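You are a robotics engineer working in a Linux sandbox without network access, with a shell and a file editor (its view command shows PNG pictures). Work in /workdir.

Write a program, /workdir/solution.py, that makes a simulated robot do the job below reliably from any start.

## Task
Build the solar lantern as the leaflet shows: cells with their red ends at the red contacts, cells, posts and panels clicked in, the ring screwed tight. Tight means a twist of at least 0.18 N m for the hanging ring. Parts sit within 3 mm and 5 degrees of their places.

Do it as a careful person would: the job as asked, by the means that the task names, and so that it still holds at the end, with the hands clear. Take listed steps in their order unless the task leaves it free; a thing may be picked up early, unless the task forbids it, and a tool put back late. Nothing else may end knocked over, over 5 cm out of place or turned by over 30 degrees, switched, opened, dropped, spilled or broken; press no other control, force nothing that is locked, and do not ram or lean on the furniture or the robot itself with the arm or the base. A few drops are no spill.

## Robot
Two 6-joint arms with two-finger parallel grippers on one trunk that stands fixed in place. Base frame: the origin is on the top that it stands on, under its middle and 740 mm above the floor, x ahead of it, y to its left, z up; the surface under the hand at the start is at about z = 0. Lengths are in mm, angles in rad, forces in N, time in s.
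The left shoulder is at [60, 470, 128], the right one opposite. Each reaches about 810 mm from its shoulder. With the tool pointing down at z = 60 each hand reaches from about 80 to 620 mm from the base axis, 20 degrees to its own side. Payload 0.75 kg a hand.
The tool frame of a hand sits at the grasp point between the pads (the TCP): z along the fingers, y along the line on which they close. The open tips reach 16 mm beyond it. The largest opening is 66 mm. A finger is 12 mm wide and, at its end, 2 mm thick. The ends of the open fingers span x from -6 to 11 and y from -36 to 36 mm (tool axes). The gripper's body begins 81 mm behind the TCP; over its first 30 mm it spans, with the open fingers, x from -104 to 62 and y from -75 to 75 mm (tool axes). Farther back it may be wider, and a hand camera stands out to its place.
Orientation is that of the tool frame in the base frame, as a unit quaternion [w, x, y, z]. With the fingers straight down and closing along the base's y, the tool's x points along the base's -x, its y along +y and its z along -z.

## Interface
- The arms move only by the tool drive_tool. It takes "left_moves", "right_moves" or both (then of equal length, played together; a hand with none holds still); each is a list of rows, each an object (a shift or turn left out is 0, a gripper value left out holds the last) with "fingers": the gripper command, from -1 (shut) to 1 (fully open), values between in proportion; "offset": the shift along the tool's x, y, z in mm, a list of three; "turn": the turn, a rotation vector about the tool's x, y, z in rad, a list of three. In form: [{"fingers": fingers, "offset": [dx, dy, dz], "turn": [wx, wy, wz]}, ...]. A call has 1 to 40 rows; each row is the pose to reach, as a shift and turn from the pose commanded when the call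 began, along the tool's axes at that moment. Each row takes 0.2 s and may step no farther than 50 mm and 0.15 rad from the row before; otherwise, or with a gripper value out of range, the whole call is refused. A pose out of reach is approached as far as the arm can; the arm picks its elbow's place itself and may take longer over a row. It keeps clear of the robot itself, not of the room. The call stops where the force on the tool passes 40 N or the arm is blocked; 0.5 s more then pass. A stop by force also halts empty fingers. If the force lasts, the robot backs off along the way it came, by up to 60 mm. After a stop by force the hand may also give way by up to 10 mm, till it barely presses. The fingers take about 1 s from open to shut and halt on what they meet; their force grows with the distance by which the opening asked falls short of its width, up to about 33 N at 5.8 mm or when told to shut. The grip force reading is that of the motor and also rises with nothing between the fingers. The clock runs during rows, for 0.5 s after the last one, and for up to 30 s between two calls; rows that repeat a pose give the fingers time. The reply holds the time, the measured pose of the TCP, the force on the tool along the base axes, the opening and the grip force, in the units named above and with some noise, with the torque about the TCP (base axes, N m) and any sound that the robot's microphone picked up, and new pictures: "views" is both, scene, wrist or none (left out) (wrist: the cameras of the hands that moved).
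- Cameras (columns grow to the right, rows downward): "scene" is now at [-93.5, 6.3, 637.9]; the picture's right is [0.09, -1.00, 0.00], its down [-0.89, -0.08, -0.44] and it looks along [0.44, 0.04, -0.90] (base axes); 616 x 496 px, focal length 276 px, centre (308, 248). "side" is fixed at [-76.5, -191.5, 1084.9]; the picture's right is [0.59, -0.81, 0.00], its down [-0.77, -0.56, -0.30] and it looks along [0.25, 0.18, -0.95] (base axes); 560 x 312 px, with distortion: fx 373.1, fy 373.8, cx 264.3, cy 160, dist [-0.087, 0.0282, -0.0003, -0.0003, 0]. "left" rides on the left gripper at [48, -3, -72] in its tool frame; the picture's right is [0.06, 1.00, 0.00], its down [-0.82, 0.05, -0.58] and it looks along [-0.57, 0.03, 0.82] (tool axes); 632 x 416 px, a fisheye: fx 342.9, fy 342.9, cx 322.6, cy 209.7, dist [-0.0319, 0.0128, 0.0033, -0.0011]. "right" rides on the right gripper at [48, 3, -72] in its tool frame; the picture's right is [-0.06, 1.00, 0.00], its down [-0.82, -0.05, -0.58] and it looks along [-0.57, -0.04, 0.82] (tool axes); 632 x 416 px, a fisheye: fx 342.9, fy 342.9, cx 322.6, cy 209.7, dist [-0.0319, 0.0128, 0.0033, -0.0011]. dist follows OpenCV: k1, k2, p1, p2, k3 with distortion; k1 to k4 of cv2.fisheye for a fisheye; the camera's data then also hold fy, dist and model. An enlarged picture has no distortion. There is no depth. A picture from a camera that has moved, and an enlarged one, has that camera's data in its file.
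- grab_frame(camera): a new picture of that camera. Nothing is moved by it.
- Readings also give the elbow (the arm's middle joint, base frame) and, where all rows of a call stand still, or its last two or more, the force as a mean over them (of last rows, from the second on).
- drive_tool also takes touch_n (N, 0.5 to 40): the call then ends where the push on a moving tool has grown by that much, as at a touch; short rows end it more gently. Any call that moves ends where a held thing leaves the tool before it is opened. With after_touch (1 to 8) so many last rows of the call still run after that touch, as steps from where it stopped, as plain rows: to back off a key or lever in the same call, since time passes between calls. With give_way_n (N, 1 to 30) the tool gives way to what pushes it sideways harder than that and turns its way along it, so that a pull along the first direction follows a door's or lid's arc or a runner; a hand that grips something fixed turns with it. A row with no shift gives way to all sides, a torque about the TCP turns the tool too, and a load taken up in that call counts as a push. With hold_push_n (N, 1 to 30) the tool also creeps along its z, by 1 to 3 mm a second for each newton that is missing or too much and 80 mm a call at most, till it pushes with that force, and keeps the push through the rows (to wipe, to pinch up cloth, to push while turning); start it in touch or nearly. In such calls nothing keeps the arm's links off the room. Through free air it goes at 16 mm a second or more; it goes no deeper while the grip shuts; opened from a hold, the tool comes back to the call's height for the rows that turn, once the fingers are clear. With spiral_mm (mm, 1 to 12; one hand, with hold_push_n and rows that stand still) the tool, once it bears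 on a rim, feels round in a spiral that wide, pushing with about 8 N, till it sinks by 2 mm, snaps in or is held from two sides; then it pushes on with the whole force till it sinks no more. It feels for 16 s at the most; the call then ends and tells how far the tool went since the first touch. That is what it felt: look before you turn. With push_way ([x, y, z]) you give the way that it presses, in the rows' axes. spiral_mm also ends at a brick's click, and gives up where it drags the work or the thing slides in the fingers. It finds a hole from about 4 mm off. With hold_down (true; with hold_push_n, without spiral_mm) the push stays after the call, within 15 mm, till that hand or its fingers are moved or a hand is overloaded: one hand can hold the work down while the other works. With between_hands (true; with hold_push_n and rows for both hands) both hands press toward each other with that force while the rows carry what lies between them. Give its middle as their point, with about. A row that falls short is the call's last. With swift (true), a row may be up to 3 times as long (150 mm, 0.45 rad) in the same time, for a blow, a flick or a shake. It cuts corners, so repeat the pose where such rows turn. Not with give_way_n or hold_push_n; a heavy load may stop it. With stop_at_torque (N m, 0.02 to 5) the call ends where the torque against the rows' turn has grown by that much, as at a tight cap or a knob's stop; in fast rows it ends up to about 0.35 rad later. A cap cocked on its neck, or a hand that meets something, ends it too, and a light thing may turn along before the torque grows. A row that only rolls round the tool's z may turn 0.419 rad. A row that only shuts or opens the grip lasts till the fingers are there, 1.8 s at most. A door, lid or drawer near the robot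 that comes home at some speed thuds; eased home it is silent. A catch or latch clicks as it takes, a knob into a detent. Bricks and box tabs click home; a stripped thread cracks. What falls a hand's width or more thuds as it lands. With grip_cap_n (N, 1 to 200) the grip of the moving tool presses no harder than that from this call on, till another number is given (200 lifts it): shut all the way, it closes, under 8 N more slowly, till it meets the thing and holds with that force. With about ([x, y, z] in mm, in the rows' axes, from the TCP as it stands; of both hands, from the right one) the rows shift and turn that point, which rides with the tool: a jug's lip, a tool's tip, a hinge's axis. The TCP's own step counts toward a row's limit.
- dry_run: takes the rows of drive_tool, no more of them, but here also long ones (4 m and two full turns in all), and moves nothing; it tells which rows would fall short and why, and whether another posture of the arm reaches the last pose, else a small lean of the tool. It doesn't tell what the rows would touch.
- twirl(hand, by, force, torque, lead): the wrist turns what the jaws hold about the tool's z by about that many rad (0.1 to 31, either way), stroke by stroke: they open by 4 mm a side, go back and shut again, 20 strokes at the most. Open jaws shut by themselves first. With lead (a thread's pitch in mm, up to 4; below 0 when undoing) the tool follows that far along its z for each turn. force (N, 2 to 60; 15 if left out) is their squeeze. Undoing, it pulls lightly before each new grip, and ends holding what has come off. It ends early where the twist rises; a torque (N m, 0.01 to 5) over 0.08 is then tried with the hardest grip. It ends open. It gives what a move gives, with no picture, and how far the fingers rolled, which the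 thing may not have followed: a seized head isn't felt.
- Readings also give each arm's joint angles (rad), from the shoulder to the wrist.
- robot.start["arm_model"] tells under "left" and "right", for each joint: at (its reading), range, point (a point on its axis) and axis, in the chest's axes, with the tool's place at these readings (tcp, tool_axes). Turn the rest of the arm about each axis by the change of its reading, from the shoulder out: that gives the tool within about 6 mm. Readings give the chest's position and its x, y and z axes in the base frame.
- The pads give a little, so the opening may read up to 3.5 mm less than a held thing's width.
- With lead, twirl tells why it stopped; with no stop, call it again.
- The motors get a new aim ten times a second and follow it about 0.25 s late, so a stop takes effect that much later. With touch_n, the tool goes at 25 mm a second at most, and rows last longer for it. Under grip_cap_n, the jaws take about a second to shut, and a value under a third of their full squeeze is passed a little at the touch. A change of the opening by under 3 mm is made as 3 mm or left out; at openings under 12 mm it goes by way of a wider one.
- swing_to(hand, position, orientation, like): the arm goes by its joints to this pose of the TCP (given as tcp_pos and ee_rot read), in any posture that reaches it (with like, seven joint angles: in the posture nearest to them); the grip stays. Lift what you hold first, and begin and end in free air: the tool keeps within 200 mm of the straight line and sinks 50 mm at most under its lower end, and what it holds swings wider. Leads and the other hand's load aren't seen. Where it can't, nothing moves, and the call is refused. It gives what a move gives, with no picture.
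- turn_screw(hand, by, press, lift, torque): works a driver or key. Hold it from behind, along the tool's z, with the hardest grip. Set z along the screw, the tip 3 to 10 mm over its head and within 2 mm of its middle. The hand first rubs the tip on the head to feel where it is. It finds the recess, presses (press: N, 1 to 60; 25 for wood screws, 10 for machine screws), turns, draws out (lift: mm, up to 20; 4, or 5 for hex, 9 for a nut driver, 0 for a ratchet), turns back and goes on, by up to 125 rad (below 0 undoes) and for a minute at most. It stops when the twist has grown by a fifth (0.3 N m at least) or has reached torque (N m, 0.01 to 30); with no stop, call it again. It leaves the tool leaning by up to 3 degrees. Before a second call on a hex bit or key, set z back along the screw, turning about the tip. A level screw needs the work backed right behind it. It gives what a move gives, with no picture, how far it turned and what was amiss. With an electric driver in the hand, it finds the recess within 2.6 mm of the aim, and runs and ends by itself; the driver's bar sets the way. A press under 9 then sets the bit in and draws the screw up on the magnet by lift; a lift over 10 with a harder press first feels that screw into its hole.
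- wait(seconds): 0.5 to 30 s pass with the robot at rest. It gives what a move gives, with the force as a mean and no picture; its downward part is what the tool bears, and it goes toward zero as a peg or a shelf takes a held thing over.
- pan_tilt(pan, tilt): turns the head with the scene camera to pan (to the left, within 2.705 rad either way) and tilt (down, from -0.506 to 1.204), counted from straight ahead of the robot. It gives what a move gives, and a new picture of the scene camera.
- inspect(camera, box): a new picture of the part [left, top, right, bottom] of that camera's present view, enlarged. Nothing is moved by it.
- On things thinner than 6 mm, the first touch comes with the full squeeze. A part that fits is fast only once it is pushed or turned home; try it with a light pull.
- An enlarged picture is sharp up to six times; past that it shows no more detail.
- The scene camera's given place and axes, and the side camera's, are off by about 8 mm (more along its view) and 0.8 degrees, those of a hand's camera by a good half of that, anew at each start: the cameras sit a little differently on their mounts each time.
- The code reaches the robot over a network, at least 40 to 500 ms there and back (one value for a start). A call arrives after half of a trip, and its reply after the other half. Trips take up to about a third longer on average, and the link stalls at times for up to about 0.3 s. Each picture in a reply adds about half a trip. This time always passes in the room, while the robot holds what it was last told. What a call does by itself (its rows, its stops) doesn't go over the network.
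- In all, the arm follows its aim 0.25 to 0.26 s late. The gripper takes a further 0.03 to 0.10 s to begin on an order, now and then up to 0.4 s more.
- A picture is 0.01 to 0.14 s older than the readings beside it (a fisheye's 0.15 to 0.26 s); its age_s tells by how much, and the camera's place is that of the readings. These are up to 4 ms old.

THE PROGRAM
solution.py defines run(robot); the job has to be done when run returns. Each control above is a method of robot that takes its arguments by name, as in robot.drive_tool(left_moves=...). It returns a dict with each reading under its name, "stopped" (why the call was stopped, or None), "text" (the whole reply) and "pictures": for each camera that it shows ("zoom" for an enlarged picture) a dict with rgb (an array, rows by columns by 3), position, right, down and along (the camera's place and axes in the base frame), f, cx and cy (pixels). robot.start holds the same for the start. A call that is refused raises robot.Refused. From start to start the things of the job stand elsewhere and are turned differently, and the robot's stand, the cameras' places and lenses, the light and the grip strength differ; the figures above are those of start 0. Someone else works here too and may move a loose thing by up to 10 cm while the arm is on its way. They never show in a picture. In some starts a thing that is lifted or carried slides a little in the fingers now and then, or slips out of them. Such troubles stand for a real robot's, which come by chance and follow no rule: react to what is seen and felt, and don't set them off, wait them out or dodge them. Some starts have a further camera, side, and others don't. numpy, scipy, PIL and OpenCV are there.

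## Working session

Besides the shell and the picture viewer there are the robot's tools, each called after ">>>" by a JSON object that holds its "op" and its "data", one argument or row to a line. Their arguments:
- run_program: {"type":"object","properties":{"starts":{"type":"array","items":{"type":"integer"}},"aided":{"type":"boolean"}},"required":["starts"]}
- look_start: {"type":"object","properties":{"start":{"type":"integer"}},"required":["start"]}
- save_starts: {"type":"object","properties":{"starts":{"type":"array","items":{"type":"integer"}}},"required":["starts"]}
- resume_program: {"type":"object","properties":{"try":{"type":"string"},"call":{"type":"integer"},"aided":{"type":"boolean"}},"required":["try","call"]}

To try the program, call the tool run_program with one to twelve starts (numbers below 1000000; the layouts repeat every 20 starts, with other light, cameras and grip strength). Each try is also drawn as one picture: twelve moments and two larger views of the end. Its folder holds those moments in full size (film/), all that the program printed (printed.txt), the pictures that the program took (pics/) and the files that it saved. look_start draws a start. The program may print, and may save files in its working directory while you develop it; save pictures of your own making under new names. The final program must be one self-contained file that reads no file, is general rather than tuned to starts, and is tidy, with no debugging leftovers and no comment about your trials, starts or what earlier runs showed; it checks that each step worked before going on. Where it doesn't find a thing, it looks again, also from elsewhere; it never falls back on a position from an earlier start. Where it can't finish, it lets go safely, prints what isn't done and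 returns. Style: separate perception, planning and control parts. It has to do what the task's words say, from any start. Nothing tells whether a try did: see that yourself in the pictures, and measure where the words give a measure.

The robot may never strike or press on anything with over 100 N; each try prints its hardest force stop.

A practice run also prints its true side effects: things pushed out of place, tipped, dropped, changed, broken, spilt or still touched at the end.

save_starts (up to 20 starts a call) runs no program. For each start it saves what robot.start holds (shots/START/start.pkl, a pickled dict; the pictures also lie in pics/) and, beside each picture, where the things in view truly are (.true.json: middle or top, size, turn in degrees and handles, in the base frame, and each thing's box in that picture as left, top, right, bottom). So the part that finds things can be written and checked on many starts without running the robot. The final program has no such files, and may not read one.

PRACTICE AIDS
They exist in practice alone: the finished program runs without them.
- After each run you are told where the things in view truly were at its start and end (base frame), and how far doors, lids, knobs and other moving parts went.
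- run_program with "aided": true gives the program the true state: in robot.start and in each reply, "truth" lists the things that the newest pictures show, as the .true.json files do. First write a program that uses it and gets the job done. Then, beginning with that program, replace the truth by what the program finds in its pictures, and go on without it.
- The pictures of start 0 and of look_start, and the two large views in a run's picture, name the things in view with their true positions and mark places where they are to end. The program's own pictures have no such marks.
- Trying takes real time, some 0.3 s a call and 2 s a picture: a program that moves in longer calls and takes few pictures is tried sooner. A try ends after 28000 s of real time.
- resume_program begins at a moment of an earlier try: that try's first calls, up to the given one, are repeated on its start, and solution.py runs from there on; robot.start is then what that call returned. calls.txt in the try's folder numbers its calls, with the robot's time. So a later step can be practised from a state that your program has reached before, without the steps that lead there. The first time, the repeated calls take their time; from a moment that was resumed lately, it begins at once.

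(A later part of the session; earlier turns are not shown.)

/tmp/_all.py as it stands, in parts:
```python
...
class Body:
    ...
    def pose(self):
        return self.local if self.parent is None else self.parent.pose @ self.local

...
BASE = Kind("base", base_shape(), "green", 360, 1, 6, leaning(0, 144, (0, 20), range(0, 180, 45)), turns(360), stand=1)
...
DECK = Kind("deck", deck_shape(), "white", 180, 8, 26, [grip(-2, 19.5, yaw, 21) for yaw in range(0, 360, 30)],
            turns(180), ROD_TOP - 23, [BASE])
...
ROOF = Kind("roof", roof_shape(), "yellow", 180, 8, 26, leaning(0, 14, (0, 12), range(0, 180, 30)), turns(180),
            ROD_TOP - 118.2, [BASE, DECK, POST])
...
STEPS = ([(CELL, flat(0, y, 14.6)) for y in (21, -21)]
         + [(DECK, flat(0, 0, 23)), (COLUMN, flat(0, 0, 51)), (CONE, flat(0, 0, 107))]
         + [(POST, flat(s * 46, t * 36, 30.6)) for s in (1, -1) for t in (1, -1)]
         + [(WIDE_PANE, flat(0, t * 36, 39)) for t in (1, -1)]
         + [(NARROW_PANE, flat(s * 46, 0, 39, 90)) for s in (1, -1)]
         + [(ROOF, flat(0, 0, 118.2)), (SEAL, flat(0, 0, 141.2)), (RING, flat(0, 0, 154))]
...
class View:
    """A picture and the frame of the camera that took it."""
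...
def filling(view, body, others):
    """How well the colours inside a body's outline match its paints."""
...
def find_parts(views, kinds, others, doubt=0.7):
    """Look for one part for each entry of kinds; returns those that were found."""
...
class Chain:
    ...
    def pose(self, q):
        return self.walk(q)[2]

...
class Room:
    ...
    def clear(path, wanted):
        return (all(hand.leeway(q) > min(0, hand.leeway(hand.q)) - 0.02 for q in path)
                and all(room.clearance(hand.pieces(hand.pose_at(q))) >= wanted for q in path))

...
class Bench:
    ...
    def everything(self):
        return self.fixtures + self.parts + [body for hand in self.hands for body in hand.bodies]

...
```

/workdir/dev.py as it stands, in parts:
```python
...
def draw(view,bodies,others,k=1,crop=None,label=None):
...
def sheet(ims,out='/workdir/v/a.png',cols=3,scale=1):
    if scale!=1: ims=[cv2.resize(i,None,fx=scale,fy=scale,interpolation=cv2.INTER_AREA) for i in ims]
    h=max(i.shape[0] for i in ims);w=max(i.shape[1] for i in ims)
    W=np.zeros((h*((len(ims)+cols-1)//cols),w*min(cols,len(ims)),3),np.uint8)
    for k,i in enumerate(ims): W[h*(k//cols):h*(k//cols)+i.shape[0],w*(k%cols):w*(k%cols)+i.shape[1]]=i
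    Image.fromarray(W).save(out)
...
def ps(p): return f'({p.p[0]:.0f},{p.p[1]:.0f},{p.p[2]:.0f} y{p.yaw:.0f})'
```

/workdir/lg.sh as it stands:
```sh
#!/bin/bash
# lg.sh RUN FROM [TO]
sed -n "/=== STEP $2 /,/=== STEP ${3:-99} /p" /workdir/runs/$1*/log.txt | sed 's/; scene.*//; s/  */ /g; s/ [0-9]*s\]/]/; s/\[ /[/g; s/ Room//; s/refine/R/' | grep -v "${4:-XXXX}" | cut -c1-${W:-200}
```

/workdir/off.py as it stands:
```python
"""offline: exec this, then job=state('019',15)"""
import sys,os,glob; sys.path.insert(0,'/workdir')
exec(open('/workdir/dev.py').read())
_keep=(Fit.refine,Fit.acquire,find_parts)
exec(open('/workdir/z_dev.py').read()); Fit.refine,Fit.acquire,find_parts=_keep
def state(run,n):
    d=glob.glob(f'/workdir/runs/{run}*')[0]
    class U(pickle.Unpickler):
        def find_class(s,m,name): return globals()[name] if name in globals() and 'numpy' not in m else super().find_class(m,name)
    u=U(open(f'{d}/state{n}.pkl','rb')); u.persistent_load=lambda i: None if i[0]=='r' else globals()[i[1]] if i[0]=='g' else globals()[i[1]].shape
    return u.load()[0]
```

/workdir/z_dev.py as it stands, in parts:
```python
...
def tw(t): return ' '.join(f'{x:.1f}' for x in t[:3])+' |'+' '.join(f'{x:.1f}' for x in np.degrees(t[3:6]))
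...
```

```bash
cd /workdir && grep -h "heard" runs/*/log.txt | sed 's/.*CALL//' | sort | uniq -c | sort -rn | head; grep -h "CALL" runs/*/log.txt | grep -v heard | sed 's/.*CALL//' | cut -c1-200 | sort | uniq -c | sort -rn | head -12; grep -l stop_at_torque runs/*/solution.py; cat runs/023_start6/log.txt | sed 's/  */ /g' | cut -c1-150 | awk 'NR<50'; cat runs/023_start6/printed.txt | tail -5 | cut -c1-600
```

```text
     25  drive_tool None ['heard: snap']
      9  drive_tool None ['heard: pop']
      8  wait None ['heard: snap']
      2  drive_tool None ['heard: pop, pop']
      1  drive_tool None ['heard: snap, snap']
     40  grab_frame None {'taken': ''} ['taken']
     10  drive_tool None {"right joints allow a turn about the tool's z of": [2.967, -2.967]} ["right joints allow a turn about the tool's z of: [2.967, -2.967]"]
      8  drive_tool None {"left joints allow a turn about the tool's z of": [2.967, -2.967]} ["left joints allow a turn about the tool's z of: [2.967, -2.967]"]
      5  inspect None {'6.20 times; it has an f, cx and cy of its own': ''} ['6.20 times; it has an f, cx and cy of its own']
      3  inspect None {'3.57 times; it has an f, cx and cy of its own': ''} ['3.57 times; it has an f, cx and cy of its own']
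      3  inspect None {'2.65 times; it has an f, cx and cy of its own': ''} ['2.65 times; it has an f, cx and cy of its own']
      3  drive_tool None {"left joints allow a turn about the tool's z of": [3.665, -2.269]} ["left joints allow a turn about the tool's z of: [3.665, -2.269]"]
      2  inspect None {'3.30 times; it has an f, cx and cy of its own': ''} ['3.30 times; it has an f, cx and cy of its own']
      2  inspect None {'1.31 times; it has an f, cx and cy of its own': ''} ['1.31 times; it has an f, cx and cy of its own']
      2  drive_tool None {"right joints allow a turn about the tool's z of": [3.665, -2.269]} ["right joints allow a turn about the tool's z of: [3.665, -2.269]"]
      2  drive_tool None {"left joints allow a turn about the tool's z of": [5.934, 0.0]} ["left joints allow a turn about the tool's z of: [5.934, 0.0]"]
      1  inspect None {'5.45 times; it has an f, cx and cy of its own': ''} ['5.45 times; it has an f, cx and cy of its own']
[1006 1692s] roll 0.70 None q6 -0.145 lag 15.6 p [222.16 55.85 193.15] Tz 0.18 Fz 9.3 w 4.5
[1007 1693s] roll 0.10 None q6 -0.247 lag 12.9 p [222.06 55.75 193.05] Tz 0.15 Fz 9.2 w 4.5
[1009 1694s] wait 0.14 8.4
[1009 1694s] TRUE lantern base [216.0, 58.0] [0.0, 161.0] y-82.0 t0; hanging ring [217.0, 58.0] [150.0, 201.0] y96.0 t0
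[1010 1696s] roll 0.10 None q6 -0.353 lag 7.3 p [221.96 55.75 193.07] Tz 0.16 Fz 7.3 w 4.5
[1012 1698s] wait 0.11 7.7
[1012 1698s] TRUE lantern base [216.0, 58.0] [0.0, 161.0] y-82.0 t0; hanging ring [217.0, 58.0] [150.0, 201.0] y90.0 t0
[1013 1699s] roll 0.10 None q6 -0.447 lag 13.3 p [221.96 55.75 192.97] Tz 0.2 Fz 7.3 w 4.5
[1015 1701s] wait 0.13 7.0
[1015 1701s] TRUE lantern base [216.0, 58.0] [0.0, 161.0] y-82.0 t0; hanging ring [217.0, 58.0] [150.0, 201.0] y85.0 t0
[1016 1702s] roll 0.10 None q6 -0.548 lag 12.3 p [221.96 55.75 192.87] Tz 0.2 Fz 9.6 w 4.5
[1018 1704s] wait 0.17 7.4
[1018 1704s] TRUE lantern base [216.0, 58.0] [0.0, 161.0] y-82.0 t0; hanging ring [217.0, 58.0] [150.0, 201.0] y79.0 t0
[1019 1706s] roll 0.10 None q6 -0.644 lag 16.5 p [221.86 55.75 192.87] Tz 0.22 Fz 9.3 w 4.5
[1021 1707s] wait 0.17 9.5
[1021 1707s] TRUE lantern base [216.0, 58.0] [0.0, 161.0] y-82.0 t0; hanging ring [217.0, 58.0] [150.0, 201.0] y74.0 t0
[1022 1709s] roll 0.10 None q6 -0.750 lag 10.6 p [221.96 55.35 192.67] Tz 0.27 Fz 5.3 w 4.5
[1024 1710s] wait 0.15 5.8
[1024 1710s] TRUE lantern base [216.0, 58.0] [0.0, 161.0] y-82.0 t0; hanging ring [217.0, 58.0] [150.0, 201.0] y68.0 t0
[1025 1712s] roll 0.10 None q6 -0.846 lag 13.9 p [221.86 55.25 192.67] Tz 0.27 Fz 6.3 w 4.5
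[1026 1713s] CALL wait None ['heard: snap']
[1027 1713s] wait 0.23 6.9
[1027 1713s] TRUE lantern base [216.0, 58.0] [0.0, 161.0] y-82.0 t0; hanging ring [217.0, 58.0] [150.0, 201.0] y62.0 t0
[1028 1715s] roll 0.10 None q6 -0.941 lag 18.8 p [221.85 55.26 192.56] Tz 0.31 Fz 8.0 w 4.5
[1030 1716s] wait 0.26 7.6
[1030 1716s] TRUE lantern base [216.0, 58.0] [0.0, 161.0] y-82.0 t0; hanging ring [217.0, 58.0] [150.0, 201.0] y57.0 t0
[1031 1718s] roll 0.10 None q6 -1.044 lag 16.7 p [221.85 55.36 192.55] Tz 0.39 Fz 6.1 w 4.5
[1033 1720s] wait 0.24 6.2
[1033 1720s] TRUE lantern base [216.0, 58.0] [0.0, 161.0] y-82.0 t0; hanging ring [217.0, 58.0] [150.0, 201.0] y51.0 t0
[1034 1722s] roll 0.10 None q6 -1.141 lag 18.8 p [221.86 55.35 192.46] Tz 0.4 Fz 10.6 w 4.5
[1036 1723s] wait 0.29 10.5
[1036 1723s] TRUE lantern base [216.0, 58.0] [0.0, 161.0] y-82.0 t0; hanging ring [217.0, 58.0] [150.0, 201.0] y45.0 t0
[1037 1725s] CALL drive_tool None ['heard: pop']
[1037 1725s] roll 0.10 None q6 -1.243 lag 16.9 p [221.76 55.35 192.46] Tz 0.36 Fz 5.6 w 4.5
[1038 1726s] CALL wait None ['heard: snap']
[1039 1726s] wait 0.26 6.9
[1039 1726s] TRUE lantern base [216.0, 58.0] [0.0, 161.0] y-82.0 t0; hanging ring [218.0, 58.0] [150.0, 201.0] y40.0 t0
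[1040 1728s] CALL drive_tool None ['heard: pop']
[1040 1728s] roll 0.10 None q6 -1.340 lag 20.7 p [221.86 55.35 192.36] Tz 0.4 Fz 7.6 w 4.5
[1041 1729s] CALL wait None ['heard: snap']
[1042 1729s] wait 0.3 6.7
[1042 1729s] TRUE lantern base [216.0, 58.0] [0.0, 161.0] y-83.0 t0; hanging ring [218.0, 58.0] [150.0, 201.0] y34.0 t0
[1043 1731s] CALL drive_tool None ['heard: pop']
[1043 1731s] roll 0.10 None q6 -1.443 lag 17.8 p [221.86 55.45 192.26] Tz 0.44 Fz 5.2 w 4.5
[1044 1732s] CALL wait None ['heard: snap']
[1045 1732s] wait 0.33 5.9
[1045 1732s] TRUE lantern base [216.0, 58.0] [0.0, 161.0] y-83.0 t0; hanging ring [218.0, 58.0] [150.0, 201.0] y28.0 t0
[1046 1734s] CALL drive_tool None ['heard: pop']
[1046 1734s] roll 0.10 None q6 -1.532 lag 28.5 p [221.96 55.45 192.26] Tz 0.49 Fz 7.7 w 4.5
```

```bash
cd /workdir && cat runs/023_start6/log.txt | sed 's/  */ /g' | grep -v TRUE | cut -c1-110 | awk 'NR>=39' ; sed -n '1000,1008p' runs/023_start6/calls.txt; cat > solution.py <<'E'
import numpy as np
def run(robot):
    def show(tag,r): print(tag,r.get('stopped'),'q6 %.3f'%r['left_joint angles'][6],'Tz',r['left_torque'][2],'Fz',r['left_force'][2],[l for l in r['text'].split('\n') if l.startswith('heard')])
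    show('start',robot.wait(seconds=0.5))
    for thr in (0.1,0.1,0.18,0.18,0.25,0.25,0.3,0.3):
        r=robot.drive_tool(left_moves=[{'turn':[0,0,0.025*(i+1)]} for i in range(40)],stop_at_torque=thr); show(f'thr {thr}',r)
        show('  wait',robot.wait(seconds=1))
        show('  back',robot.drive_tool(left_moves=[{'turn':[0,0,-0.02]}]*3))
E
```

```text
[1049 1737s] CALL drive_tool None ['heard: pop']
[1049 1737s] roll 0.10 None q6 -1.639 lag 21.3 p [221.96 55.55 192.24] Tz 0.55 Fz 6.5 w 4.5
[1050 1739s] CALL wait None ['heard: snap']
[1051 1739s] wait 0.42 7.2
[1052 1741s] CALL drive_tool None ['heard: pop']
[1052 1741s] roll 0.10 None q6 -1.730 lag 30.1 p [222.07 55.55 192.14] Tz 0.65 Fz 8.3 w 4.5
[1053 1742s] CALL wait None ['heard: snap']
[1054 1742s] wait 0.44 8.2
[1055 1744s] CALL drive_tool None ['heard: pop']
[1055 1744s] roll 0.10 None q6 -1.833 lag 26.9 p [222.17 55.65 192.14] Tz 0.69 Fz 3.1 w 4.5
[1056 1745s] CALL wait None ['heard: snap']
[1057 1745s] wait 0.45 3.1
[1058 1747s] roll 0.10 None q6 -1.930 lag 30.4 p [222.37 55.75 192.14] Tz 0.72 Fz 4.5 w 4.8
[1060 1748s] wait 0.54 6.5
[1061 1750s] roll 0.10 None q6 -2.036 lag 24.7 p [222.57 55.95 191.92] Tz 0.63 Fz 7.2 w 4.8
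[1063 1752s] wait 0.51 10.6
[1064 1753s] roll 0.10 None q6 -2.124 lag 36.2 p [222.88 55.95 191.84] Tz 0.85 Fz 6.9 w 4.8
[1066 1755s] wait 0.61 5.1
[1067 1756s] roll 0.10 None q6 -2.225 lag 35.1 p [223.28 56.15 191.83] Tz 0.77 Fz 5.4 w 4.8
[1069 1758s] wait 0.58 5.5
[1070 1760s] roll 0.10 None q6 -2.326 lag 34.1 p [223.69 56.25 191.93] Tz 0.82 Fz 5.6 w 4.8
[1072 1761s] wait 0.6 6.6
1000 1680.7 s drive_tool
1001 1682.4 s drive_tool
1002 1684.8 s drive_tool
1003 1685.9 s drive_tool
1004 1687.6 s drive_tool
1005 1689.8 s drive_tool
1006 1691.7 s drive_tool
1007 1692.8 s drive_tool
1008 1694.3 s wait
```

>>> {"op": "resume_program", "data": {
  "try": "023_start6",
  "call": 1005
}}

```text
start 6: the program ran to its end; ended at 1756 s after 25 calls; force stops 0; side effects: ln nut is still touched; picture: runs/025_start6/film.png
truly, at the start (base frame, mm): lantern base middle [217.0, 59.0, 80.0], turned -81.0 degrees; lantern deck middle [105.0, -210.0, 22.0], turned -90.0 degrees; led column middle [255.0, -330.0, 36.0], turned -90.0 degrees; mirror cone middle [195.0, -330.0, 15.0], turned -90.0 degrees; wide frosted pane middle [204.0, 338.0, 50.0], turned -90.0 degrees; narrow frosted pane middle [203.0, 228.0, 50.0], turned -90.0 degrees; wide frosted pane middle [264.0, 338.0, 50.0], turned -90.0 degrees; narrow frosted pane middle [263.0, 228.0, 50.0], turned -90.0 degrees; lantern roof middle [230.0, -210.0, 20.0], turned -90.0 degrees; red seal middle [130.0, -330.0, 12.0], turned -90.0 degrees; lantern cell middle [42.0, 338.0, 20.0], turned -90.0 degrees; lantern cell middle [42.0, 228.0, 20.0], turned -90.0 degrees; corner post middle [122.0, 358.0, 55.0], turned -90.0 degrees; corner post middle [122.0, 308.0, 55.0], turned -90.0 degrees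; corner post middle [122.0, 258.0, 55.0], turned -90.0 degrees; corner post middle [122.0, 208.0, 55.0], turned -90.0 degrees
truly, at the end (base frame, mm): lantern base middle [217.0, 59.0, 80.0], turned -92.0 degrees; lantern deck middle [218.0, 59.0, 38.0], turned 89.0 degrees; wide frosted pane middle [182.0, 59.0, 81.0], turned -91.0 degrees; wide frosted pane middle [255.0, 58.0, 81.0], turned -91.0 degrees; narrow frosted pane middle [217.0, 13.0, 81.0], turned -1.0 degrees; lantern roof middle [218.0, 59.0, 130.0], turned -91.0 degrees; red seal middle [218.0, 59.0, 146.0], turned 151.0 degrees; corner post middle [183.0, 105.0, 78.0], turned -93.0 degrees; corner post middle [182.0, 13.0, 78.0], turned -91.0 degrees; corner post middle [254.0, 12.0, 78.0], turned -91.0 degrees; hanging ring middle [219.0, 59.0, 175.0], turned 24.0 degrees; solar panel middle [22.0, -192.0, 19.0], turned -90.0 degrees; solar panel middle [22.0, -308.0, 19.0], turned -90.0 degrees; lantern leaflet middle [454.0, 109.0, 133.0], turned -99.0 degrees; lantern frame board middle [147.0, 283.0, 12.0], turned -90.0 degrees; lantern parts board middle [140.0, -250.0, 8.0], turned -90.0 degrees
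start None q6 0.541 Tz -0.04 Fz 6.6 []
thr 0.1 None q6 -0.450 Tz 0.24 Fz 4.8 []
  wait None q6 -0.452 Tz 0.16 Fz 5.1 []
  back None q6 -0.449 Tz -0.12 Fz 4.2 []
thr 0.1 stopped in row 13 (left hand): the torque grew by the amount asked; the commanded pose is now the measured one q6 -0.724 Tz -0.06 Fz 4.0 []
  wait None q6 -0.723 Tz -0.06 Fz 3.2 []
  back None q6 -0.703 Tz -0.18 Fz 3.0 []
thr 0.18 stopped in row 11 (left hand): the torque grew by the amount asked; the commanded pose is now the measured one q6 -0.941 Tz -0.07 Fz 4.4 ['heard: snap']
  wait None q6 -0.941 Tz 0.0 Fz 3.6 []
  back None q6 -0.930 Tz -0.14 Fz 2.8 []
thr 0.18 stopped in row 4 (left hand): the torque grew by the amount asked; the commanded pose is now the measured one q6 -0.967 Tz -0.19 Fz 4.0 []
  wait None q6 -0.962 Tz -0.12 Fz 3.4 []
  back None q6 -0.946 Tz -0.22 Fz 2.7 []
thr 0.25 stopped in row 16 (left hand): the torque grew by the amount asked; the commanded pose is now the measured one q6 -1.290 Tz 0.06 Fz 3.4 []
  wait None q6 -1.290 Tz 0.05 Fz 4.6 []
  back None q6 -1.279 Tz -0.17 Fz 2.6 []
thr 0.25 stopped in row 4 (left hand): the torque grew by the amount asked; the commanded pose is now the measured one q6 -1.314 Tz -0.1 Fz 4.7 []
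  wait None q6 -1.312 Tz -0.02 Fz 4.5 []
  back None q6 -1.297 Tz -0.25 Fz 2.8 ['heard: pop']
thr 0.3 stopped in row 9 (left hand): the torque grew by the amount asked; the commanded pose is now the measured one q6 -1.452 Tz -0.06 Fz 4.1 ['heard: snap']
  wait None q6 -1.450 Tz -0.02 Fz 3.9 []
  back None q6 -1.442 Tz -0.2 Fz 0.0 []
thr 0.3 stopped in row 5 (left hand): the torque grew by the amount asked; the commanded pose is now the measured one q6 -1.515 Tz 0.09 Fz 3.8 []
  wait None q6 -1.513 Tz 0.08 Fz 3.6 []
  back None q6 -1.503 Tz -0.2 Fz 0.1 []
```

```bash
cd /workdir && grep -h "] cal" runs/01[89]*/log.txt runs/024*/log.txt | cut -c1-220; grep -h "< relax" runs/024_start17/log.txt | grep -o " w[0-9.]*" | tr '\n' ' '; echo; W=200 ./lg.sh 024_start17 13 | tail -8; for r in runs/024_start17 runs/024_start0 runs/019_start6 runs/021_start6; do grep -h "refine.*; pinch" $r/log.txt | grep -v "; base" | sed 's/.*refine \[[0-9]*\]//; s/;.*//' | tr '\n' ' '; echo; done; grep -B1 "< fetch" runs/024_start17/log.txt | grep refine | sed 's/.*refine//' | cut -c1-100; grep -h "found" runs/024*/log.txt | cut -c1-90
```

```text
[92 162s] cal [0.65 0.51 0.74 0.73 0.85 0.49 0.61 0.78 0.95 0.78 0.77 0.6  0.72 0.49 0.46 0.86 0.85 0.66 0.82 1.29 0.82]
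[89 184s] cal [0.71 0.39 0.4  0.5  0.86 1.27 0.46 0.86 0.69 0.64 0.75 0.26 0.41 0.78 0.76 0.56 0.17 0.61 0.99 0.95]
[92 177s] cal [0.58 0.86 0.43 0.73 0.64 0.59 0.59 0.91 1.05 1.2  0.99 0.7  0.33 0.39 0.27 0.79 0.45 0.63 0.87 0.81 0.51]
[89 153s] cal [0.68 0.42 0.5  1.22 1.2  1.16 1.03 1.14 0.94 0.78 2.16 0.89 0.76 0.9  1.46 1.5  1.91 1.66 1.54 0.77]
[92 194s] cal [0.69 4.46 1.37 0.73 1.34 1.2  1.2  1.05 0.49 0.73 0.66 1.41 1.15 1.03 1.08 0.86 0.57 0.66 0.5  0.58 0.91]
 w5.0  w16.6  w16.6  w16.6  w16.6  w24.1  w22.7  w45.0  w11.2  w11.2  w11.2  w11.2  w11.2  w11.2  w11.2  w11.2  w1.8  w1.8  w1.8  w1.8 
[766] < slide (231.7,-212.0,39.1 y-119.7 l168.0) miss [-0.77 -0.77 0.71][-0.13 -0.02 0.03] F[0.5 0.8 3.5] w38.2
[767] < slide (231.7,-212.0,39.1 y-119.7 l168.0) miss [-0.68 -0.77 -0.6 ][-0.22 0.05 0.02] F[-3.2 -4.7 -0.8] w38.2
[769] CALL drive_tool stopped in row 6 (right hand): the held thing left the tool; the commanded pose is now the measured one ['stopped in row 6 (right hand): the held thing left the tool; the command
[769] ! slide the arm was stopped: stopped in row 6 (right hand): the held thing left the tool; the commanded pose is now the measured one
[769] ! take the arm was stopped: stopped in row 6 (right hand): the held thing left the tool; the commanded pose is now the measured one
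[769] ! fetch the arm was stopped: stopped in row 6 (right hand): the held thing left the tool; the commanded pose is now the measured one
[769] ! install the arm was stopped: stopped in row 6 (right hand): the held thing left the tool; the commanded pose is now the measured one
[769] end call 769 real 851
 cell 0.87/319   cell 0.98/290   deck 0.90/264   LED column 0.94/375   mirror cone 0.56/204   post 0.86/434   post 0.87/431   post 0.87/434   post 0.85/425   wide pane 0.74/215   wide pane 0.75/216   narrow pane 0.68/197   narrow pane 0.65/148  
 cell 0.90/320   cell 0.99/304   deck 0.89/298   LED column 0.87/558   mirror cone 0.57/206   post 0.87/432   post 0.86/427   post 0.84/455   post 0.84/428  
 cell 0.99/294   deck 0.87/236   LED column 0.92/364   mirror cone 0.65/231   post 0.89/630   post 0.91/680   post 0.90/672   post 0.89/664   wide pane 0.75/160   wide pane 0.74/160   narrow pane 0.66/161   narrow pane 0.61/148   roof 0.73/148   seal 0.92/247  
 ring 0.88/88   ring 0.90/89   ring 0.94/137  
 [59] cell 0.87/319 ; pinch -0.9 0.0 -0.0 |0.2 -0.3 0.5
 [69] cell 0.98/290 ; pinch -0.5 0.2 0.7 |0.9 1.7 0.1
 [85] deck 0.90/264 ; pinch -0.1 -0.1 -0.2 |0.0 -0.1 -0.2
 [97] LED column 0.94/375 ; pinch -1.0 -0.1 -0.1 |-0.1 -0.4 0.1
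 [111] mirror cone 0.56/204 ; pinch -0.3 -0.2 -0.2 |-0.8 0.7 1.0
 [123] post 0.86/434 ; pinch -0.3 0.1 -1.0 |-0.2 -0.5 0.2
 [133] post 0.87/431 ; pinch -0.2 0.1 0.8 |-0.2 -0.0 0.2
 [147] post 0.87/434 ; pinch -0.4 0.1 0.6 |-0.5 -0.1 0.1
 [159] post 0.85/425 ; pinch -0.5 0.1 0.2 |-0.3 -0.2 0.8
 [173] wide pane 0.74/215 ; pinch -0.1 0.0 -0.4 |-0.0 -0.5 0.3
 [185] wide pane 0.75/216 ; pinch 1.0 -0.0 -2.1 |0.4 2.2 0.1
 [197] narrow pane 0.68/197 ; pinch -0.3 0.1 0.3 |0.0 -2.0 0.3
 [211] narrow pane 0.65/148 ; pinch -0.2 -0.5 0.4 |0.4 -1.2 1.6
[9 10s] found 3 of 3 [1, 2, 3] deck(104.9,-212.6,7.9 y-89.7 l0.9); roof(237.0,-214.6,-4.0 
[13 10s] found 1 of 1 [7] leaflet(392.8,17.1,-0.1 y-6.5 l5.9)
[92 177s] found 16 of 16 [52, 53, 54] solar panel(22.5,-193.0,16.4 y-90.2 l3.8); narrow pa
[9 8s] found 3 of 3 [1, 2, 3] deck(110.2,-207.1,0.6 y-89.3 l0.3); roof(237.8,-206.9,-3.0 y
[13 8s] found 1 of 1 [7] leaflet(382.9,115.6,6.0 y-13.8 l5.6)
[89 153s] found 14 of 16 [50, 51, 52] narrow pane(221.4,231.4,7.9 y-89.5 l2.3); narrow pan
[9 10s] found 2 of 3 [1, 2, 3] deck(107.4,-195.4,-7.3 y-88.8 l0.4); roof(229.0,-190.6,-1.9
[9 11s] found 3 of 3 [1, 2, 3] deck(113.1,-211.3,0.2 y-89.8 l0.1); roof(241.1,-212.2,-3.5 
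[13 11s] found 1 of 1 [7] leaflet(376.8,-34.5,1.9 y3.3 l5.6)
[92 194s] found 15 of 16 [52, 53, 54] narrow pane(213.0,231.2,7.9 y-84.9 l2.9); solar pane
```

```bash
cd /workdir && cat > t_f3.py <<'E'
exec(open('/workdir/off.py').read())
def load(run):
    job=state(run,0); b=job.bench; d=glob.glob(f'runs/{run}*')[0]
    n=int([l for l in open(d+'/log.txt') if '=== STEP 0' in l][0].split('call')[1].split()[0])
    def pic(n):
        p=json.load(open(f'{d}/pics/{n:03d}_zoom.json')); p['rgb']=np.array(Image.open(f'{d}/pics/{n:03d}_zoom.png').convert('RGB'))*b.scene.gain; return View(p,b.scene.body)
    return b,[pic(n+i) for i in(-1,0,1)]
log=[]
_c=confirm
def confirm(view,part,others,*a):
    m=_c(view,part,others,*a); log.append((m,filling(view,part,others),part)); return m
ims=[]
for run in sys.argv[1:]:
    b,views=load(run); log.clear(); t=time.time()
    others=[x for x in b.everything() if not hasattr(x,'kind') or x.kind in (BASE,DECK,ROOF)]
    kinds=[k for k,_ in STEPS if k not in (DECK,ROOF)]
    F=find_parts(views,kinds,others); print(run,len(F),f'{time.time()-t:.0f}s')
    for k in dict.fromkeys(kinds):
        print('  ',k.name,' '.join(f"{'*' if p in F else ''}{m:.2f}/{f:.2f}({p.pose.p[0]:.0f},{p.pose.p[1]:.0f})" for m,f,p in sorted(log,key=lambda e:-e[0]) if p.kind is k and (m>0.25 or p in F))[:230])
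    ims+=[draw(views[i],F,F+others) for i in (0,2)]
sheet(ims,cols=2)
E
python3 t_f3.py 024_start10 024_start17
```

```text
Traceback (most recent call last):
  File "/workdir/t_f3.py", line 14, in <module>
    b,views=load(run); log.clear(); t=time.time()
            ~~~~^^^^^
  File "/workdir/t_f3.py", line 7, in load
    return b,[pic(n+i) for i in(-1,0,1)]
              ~~~^^^^^
  File "/workdir/t_f3.py", line 6, in pic
    p=json.load(open(f'{d}/pics/{n:03d}_zoom.json')); p['rgb']=np.array(Image.open(f'{d}/pics/{n:03d}_zoom.png').convert('RGB'))*b.scene.gain; return View(p,b.scene.body)
                ~~~~^^^^^^^^^^^^^^^^^^^^^^^^^^^^^^^
FileNotFoundError: [Errno 2] No such file or directory: 'runs/024_start10/pics/088_zoom.json'
```

View /workdir/v/a.png

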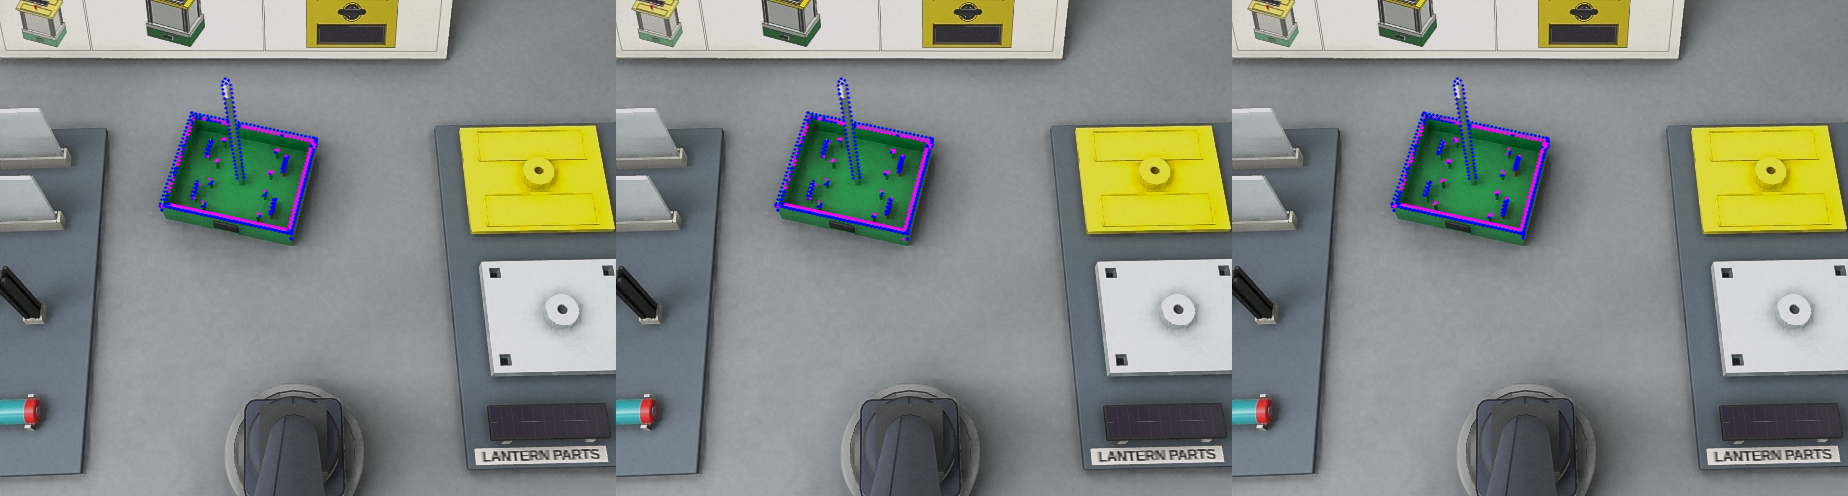

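```bash
cd /workdir && ls runs/024_start10/pics/*.png | sed 's/.*\///' | tr '\n' ' ' | cut -c1-1200; echo; grep -c -E "inspect|grab_frame|pan_tilt" runs/024_start10/calls.txt; python3 - <<'E'
s=open('/workdir/t_f3.py').read()
s=s.replace("return b,[pic(n+i) for i in(-1,0,1)]","""C=[l.split() for l in open(d+'/calls.txt')][:n]; k=sum(c[-1] in('inspect','grab_frame','pan_tilt') for c in C)
    P=sorted(int(os.path.basename(f)[:3]) for f in glob.glob(d+'/pics/*.png') if not os.path.basename(f).startswith('000'))
    return b,[pic(i) for i in P[k-3:k]]""")
open('/workdir/t_f3.py','w').write(s)
E
python3 t_f3.py 024_start10 024_start17
```

```text
000_left.png 000_right.png 000_scene.png 000_side.png 006_scene.png 007_scene.png 008_zoom.png 009_zoom.png 010_zoom.png 011_zoom.png 013_zoom.png 014_zoom.png 015_scene.png 017_left.png 020_left.png 022_left.png 024_zoom.png 028_left.png 030_zoom.png 034_left.png 036_zoom.png 040_zoom.png 046_zoom.png 050_zoom.png 054_zoom.png 058_zoom.png 062_right.png 065_right.png 067_right.png 069_zoom.png 073_right.png 075_zoom.png 079_right.png 081_zoom.png 087_zoom.png 090_zoom.png 094_zoom.png 097_zoom.png 101_zoom.png 104_zoom.png 107_zoom.png 108_zoom.png 109_zoom.png 114_zoom.png 130_zoom.png 131_zoom.png 135_zoom.png 143_zoom.png 

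44
024_start10 14 11s
   cell *0.72/0.57(57,339) *0.61/0.48(57,229) 0.41/0.57(42,321)
   LED column *0.62/0.44(246,-330)
   mirror cone *0.62/0.50(187,-329)
   post *0.67/0.49(139,311) *0.65/0.51(139,261) *0.65/0.52(139,362) *0.63/0.48(138,211) 0.34/0.33(50,-307) 0.25/0.34(57,-321)
   wide pane *0.87/0.85(222,342) *0.86/0.81(283,342) 0.63/0.74(283,241) 0.58/0.60(221,241) 0.57/0.60(221,222) 0.42/0.33(228,302)
   narrow pane *0.89/0.81(221,231) *0.89/0.83(283,231) 0.81/0.86(222,333) 0.79/0.81(283,333) 0.25/0.39(207,251)
   seal *0.79/0.71(122,-329)
   ring *0.78/0.67(67,-329) 0.39/0.43(148,268) 0.39/0.40(145,323) 0.36/0.37(147,370) 0.34/0.35(157,284) 0.27/0.33(159,386)
   solar panel 0.35/0.22(158,-209) 0.35/0.22(158,-209) 0.34/0.22(158,-208) 0.34/0.22(158,-208) 0.32/0.21(158,-194) 0.32/0.21(158,-194) 0.28/0.21(157,-170) 0.28/0.21(157,-170)
024_start17 15 12s
   cell *0.72/0.56(41,326) *0.72/0.57(49,216)
   LED column *0.62/0.44(258,-332)
   mirror cone *0.62/0.42(198,-331) 0.36/0.40(395,13) 0.25/0.47(365,-90)
   post *0.64/0.51(121,354) *0.64/0.48(128,254) *0.63/0.46(124,304) *0.62/0.47(131,204) 0.26/0.27(111,287) 0.25/0.34(70,-328)
   wide pane *0.84/0.83(205,342) *0.82/0.80(267,346) 0.62/0.71(274,246) 0.57/0.59(212,241) 0.56/0.71(275,226) 0.52/0.55(206,218)
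   narrow pane *0.89/0.81(213,231) *0.87/0.82(275,236) 0.80/0.83(206,332) 0.52/0.57(206,217)
   seal *0.82/0.71(133,-331)
   ring *0.77/0.66(78,-331) 0.39/0.39(134,263) 0.38/0.39(139,208) 0.34/0.30(151,224) 0.31/0.35(127,311) 0.30/0.31(144,327)
   solar panel *0.87/0.76(24,-309) 0.48/0.52(24,-283) 0.33/0.25(167,-204) 0.33/0.25(167,-204) 0.31/0.25(167,-220) 0.31/0.25(167,-220) 0.30/0.24(168,-227) 0.30/0.24(168,-227) 0.28/0.22(254,174) 0.28/0.22(254,174)
```

View /workdir/v/a.png

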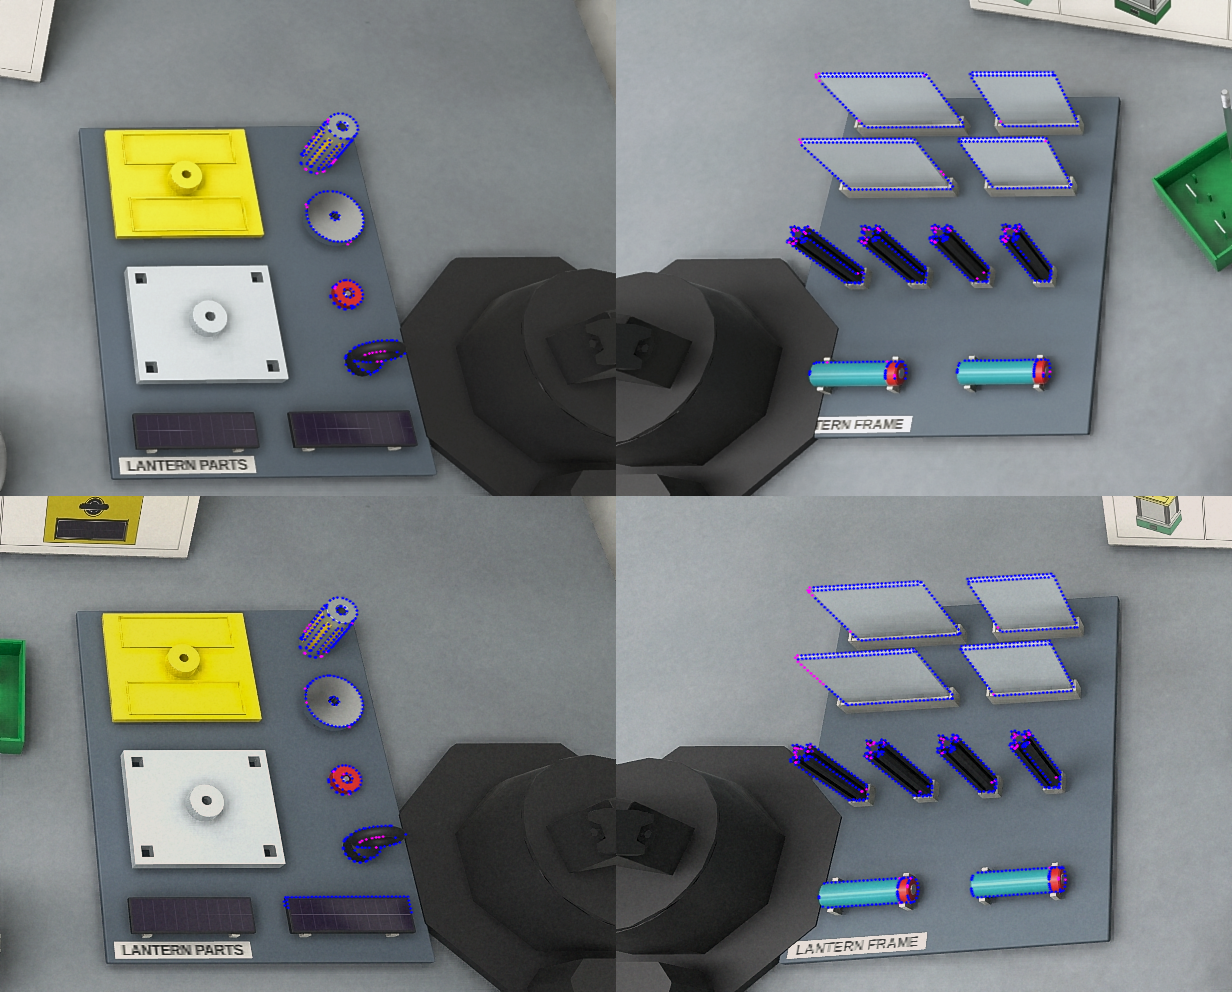

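```bash
cd /workdir && grep -h "truth:" runs/024_start10/log.txt runs/024_start17/log.txt runs/024_start0/log.txt | sed 's/  */ /g' | cut -c1-700; python3 - <<'E'
exec(open('/workdir/off.py').read())
for r in ('024_start10','024_start17','024_start0'):
    b=state(r,0).bench; v=b.calibration.values
    print(r,np.degrees(v[:6]),tw(v[6:12]),np.degrees(v[12:18]),tw(v[18:24]),tw(v[24:30]),ps(b.scene.body.pose))
E
```

```text
[89 153s] truth: deck [-7.48 1.52 0.02] y-0.3; roof [-7.76 1.13 2.27] y-0.3; base [-6.78 0.71 1. ] y-0.3; narrow pane [-3.88 1.37 -0.61] y0.5; narrow pane [-3.26 1.45 -0.61] y-0.1; wide pane [-3.41 1.98 -0.65] y0.4; wide pane [-2.83 2.54 -0.72] y-0.0; seal [-8.22 1.28 -0.09] y0.5; cell [-4.66 1.75 0. ] y-0.6; post [-4.02 2.25 0.42] y0.8; post [-5.26 2.23 0.41] y-0.9; post [-3.86 2.37 0.35] y0.1; post [-5.55 2.11 0.46] y-0.5; mirror cone [-8.42 1.3 0.04] y-0.5; LED column [-8.68 0.66 -0.2 ] y-3.1; cell [-6.04 1.79 0.1 ] y0.2
[92 194s] truth: deck [ 2.25 -0.87 0.02] y0.1; roof [ 3.22 -1.08 2.27] y0.2; base [ 2.58 -1.33 1. ] y-0.3; narrow pane [ 3.57 0.64 -0.66] y1.1; narrow pane [ 4.34 1.37 -0.73] y0.8; wide pane [ 2.84 1.09 -0.58] y1.1; seal [ 2.53 -1.15 -0.12] y0.5; wide pane [ 3.62 2.12 -0.71] y0.4; cell [ 1.09 -1.44 -0.13] y-0.5; cell [ 1.79 -0.94 -0.14] y-0.2; post [ 1.81 -0. 0.45] y0.4; post [ 1.8 -0.86 0.47] y-0.1; post [1.33 0.05 0.45] y1.4; post [ 1.25 -0.83 0.46] y-2.2; LED column [ 2.5 -1.42 -0.23] y-2.6; mirror cone [ 2.51 -1.21 -0.04] y0.5
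[92 177s] truth: deck [ 0.59 -1.35 0.02] y-0.2; roof [ 0.35 -1.97 2.27] y-0.0; base [ 0.86 -1.46 1. ] y0.3; narrow pane [ 3.8 -0.36 -0.66] y0.6; narrow pane [ 3.11 -0.69 -0.56] y0.6; wide pane [ 2.97 0.12 -0.63] y0.6; wide pane [ 3.62 0.6 -0.68] y-0.1; seal [ 0.55 -1.83 -0.09] y0.5; cell [ 1.2 -1.32 -0.12] y-0.7; cell [ 1.44 -1.16 -0.12] y-0.3; post [ 2.38 -0.57 0.38] y-0.6; post [ 1.94 -0.66 0.44] y-0.1; post [ 1.46 -0.64 0.43] y-0.8; LED column [ 0.33 -2.09 -0.24] y-3.1; post [ 1.97 -0.91 0.45] y0.5; mirror cone [ 0.41 -1.82 -0.01] y-0.5
024_start10 [-0.28 -0.2   0.11  0.48  2.29 -2.19] -2.7 3.6 4.4 |-0.5 0.4 0.4 [-0.92 -0.76  0.71  2.68  1.96  0.8 ] -1.0 0.1 -4.9 |0.1 -0.3 -0.2 -6.5 6.4 -8.9 |0.0 0.8 0.8 (-105.8,6.5,640.9 y-91.0 l155.9)
024_start17 [-0.82 -0.5   0.2   2.39 -0.51 -1.37] -1.1 -3.1 3.3 |0.1 0.1 0.0 [ 0.25  0.54 -0.34 -1.17 -0.15  0.58] -2.7 0.6 3.0 |-0.1 -0.2 -0.0 -0.7 5.7 -8.7 |0.3 0.1 0.1 (-104.7,0.8,641.2 y-90.0 l155.5)
024_start0 [-0.73  0.11  0.04  1.79  0.12 -1.8 ] 0.3 5.0 -2.6 |-0.0 0.1 0.2 [ 0.64  0.18 -0.16 -2.34  0.15 -1.79] -1.6 -0.8 2.6 |0.5 -0.1 -0.1 4.7 -1.7 -1.4 |0.1 -0.4 0.7 (-95.2,-4.6,637.5 y-90.4 l155.8)
```

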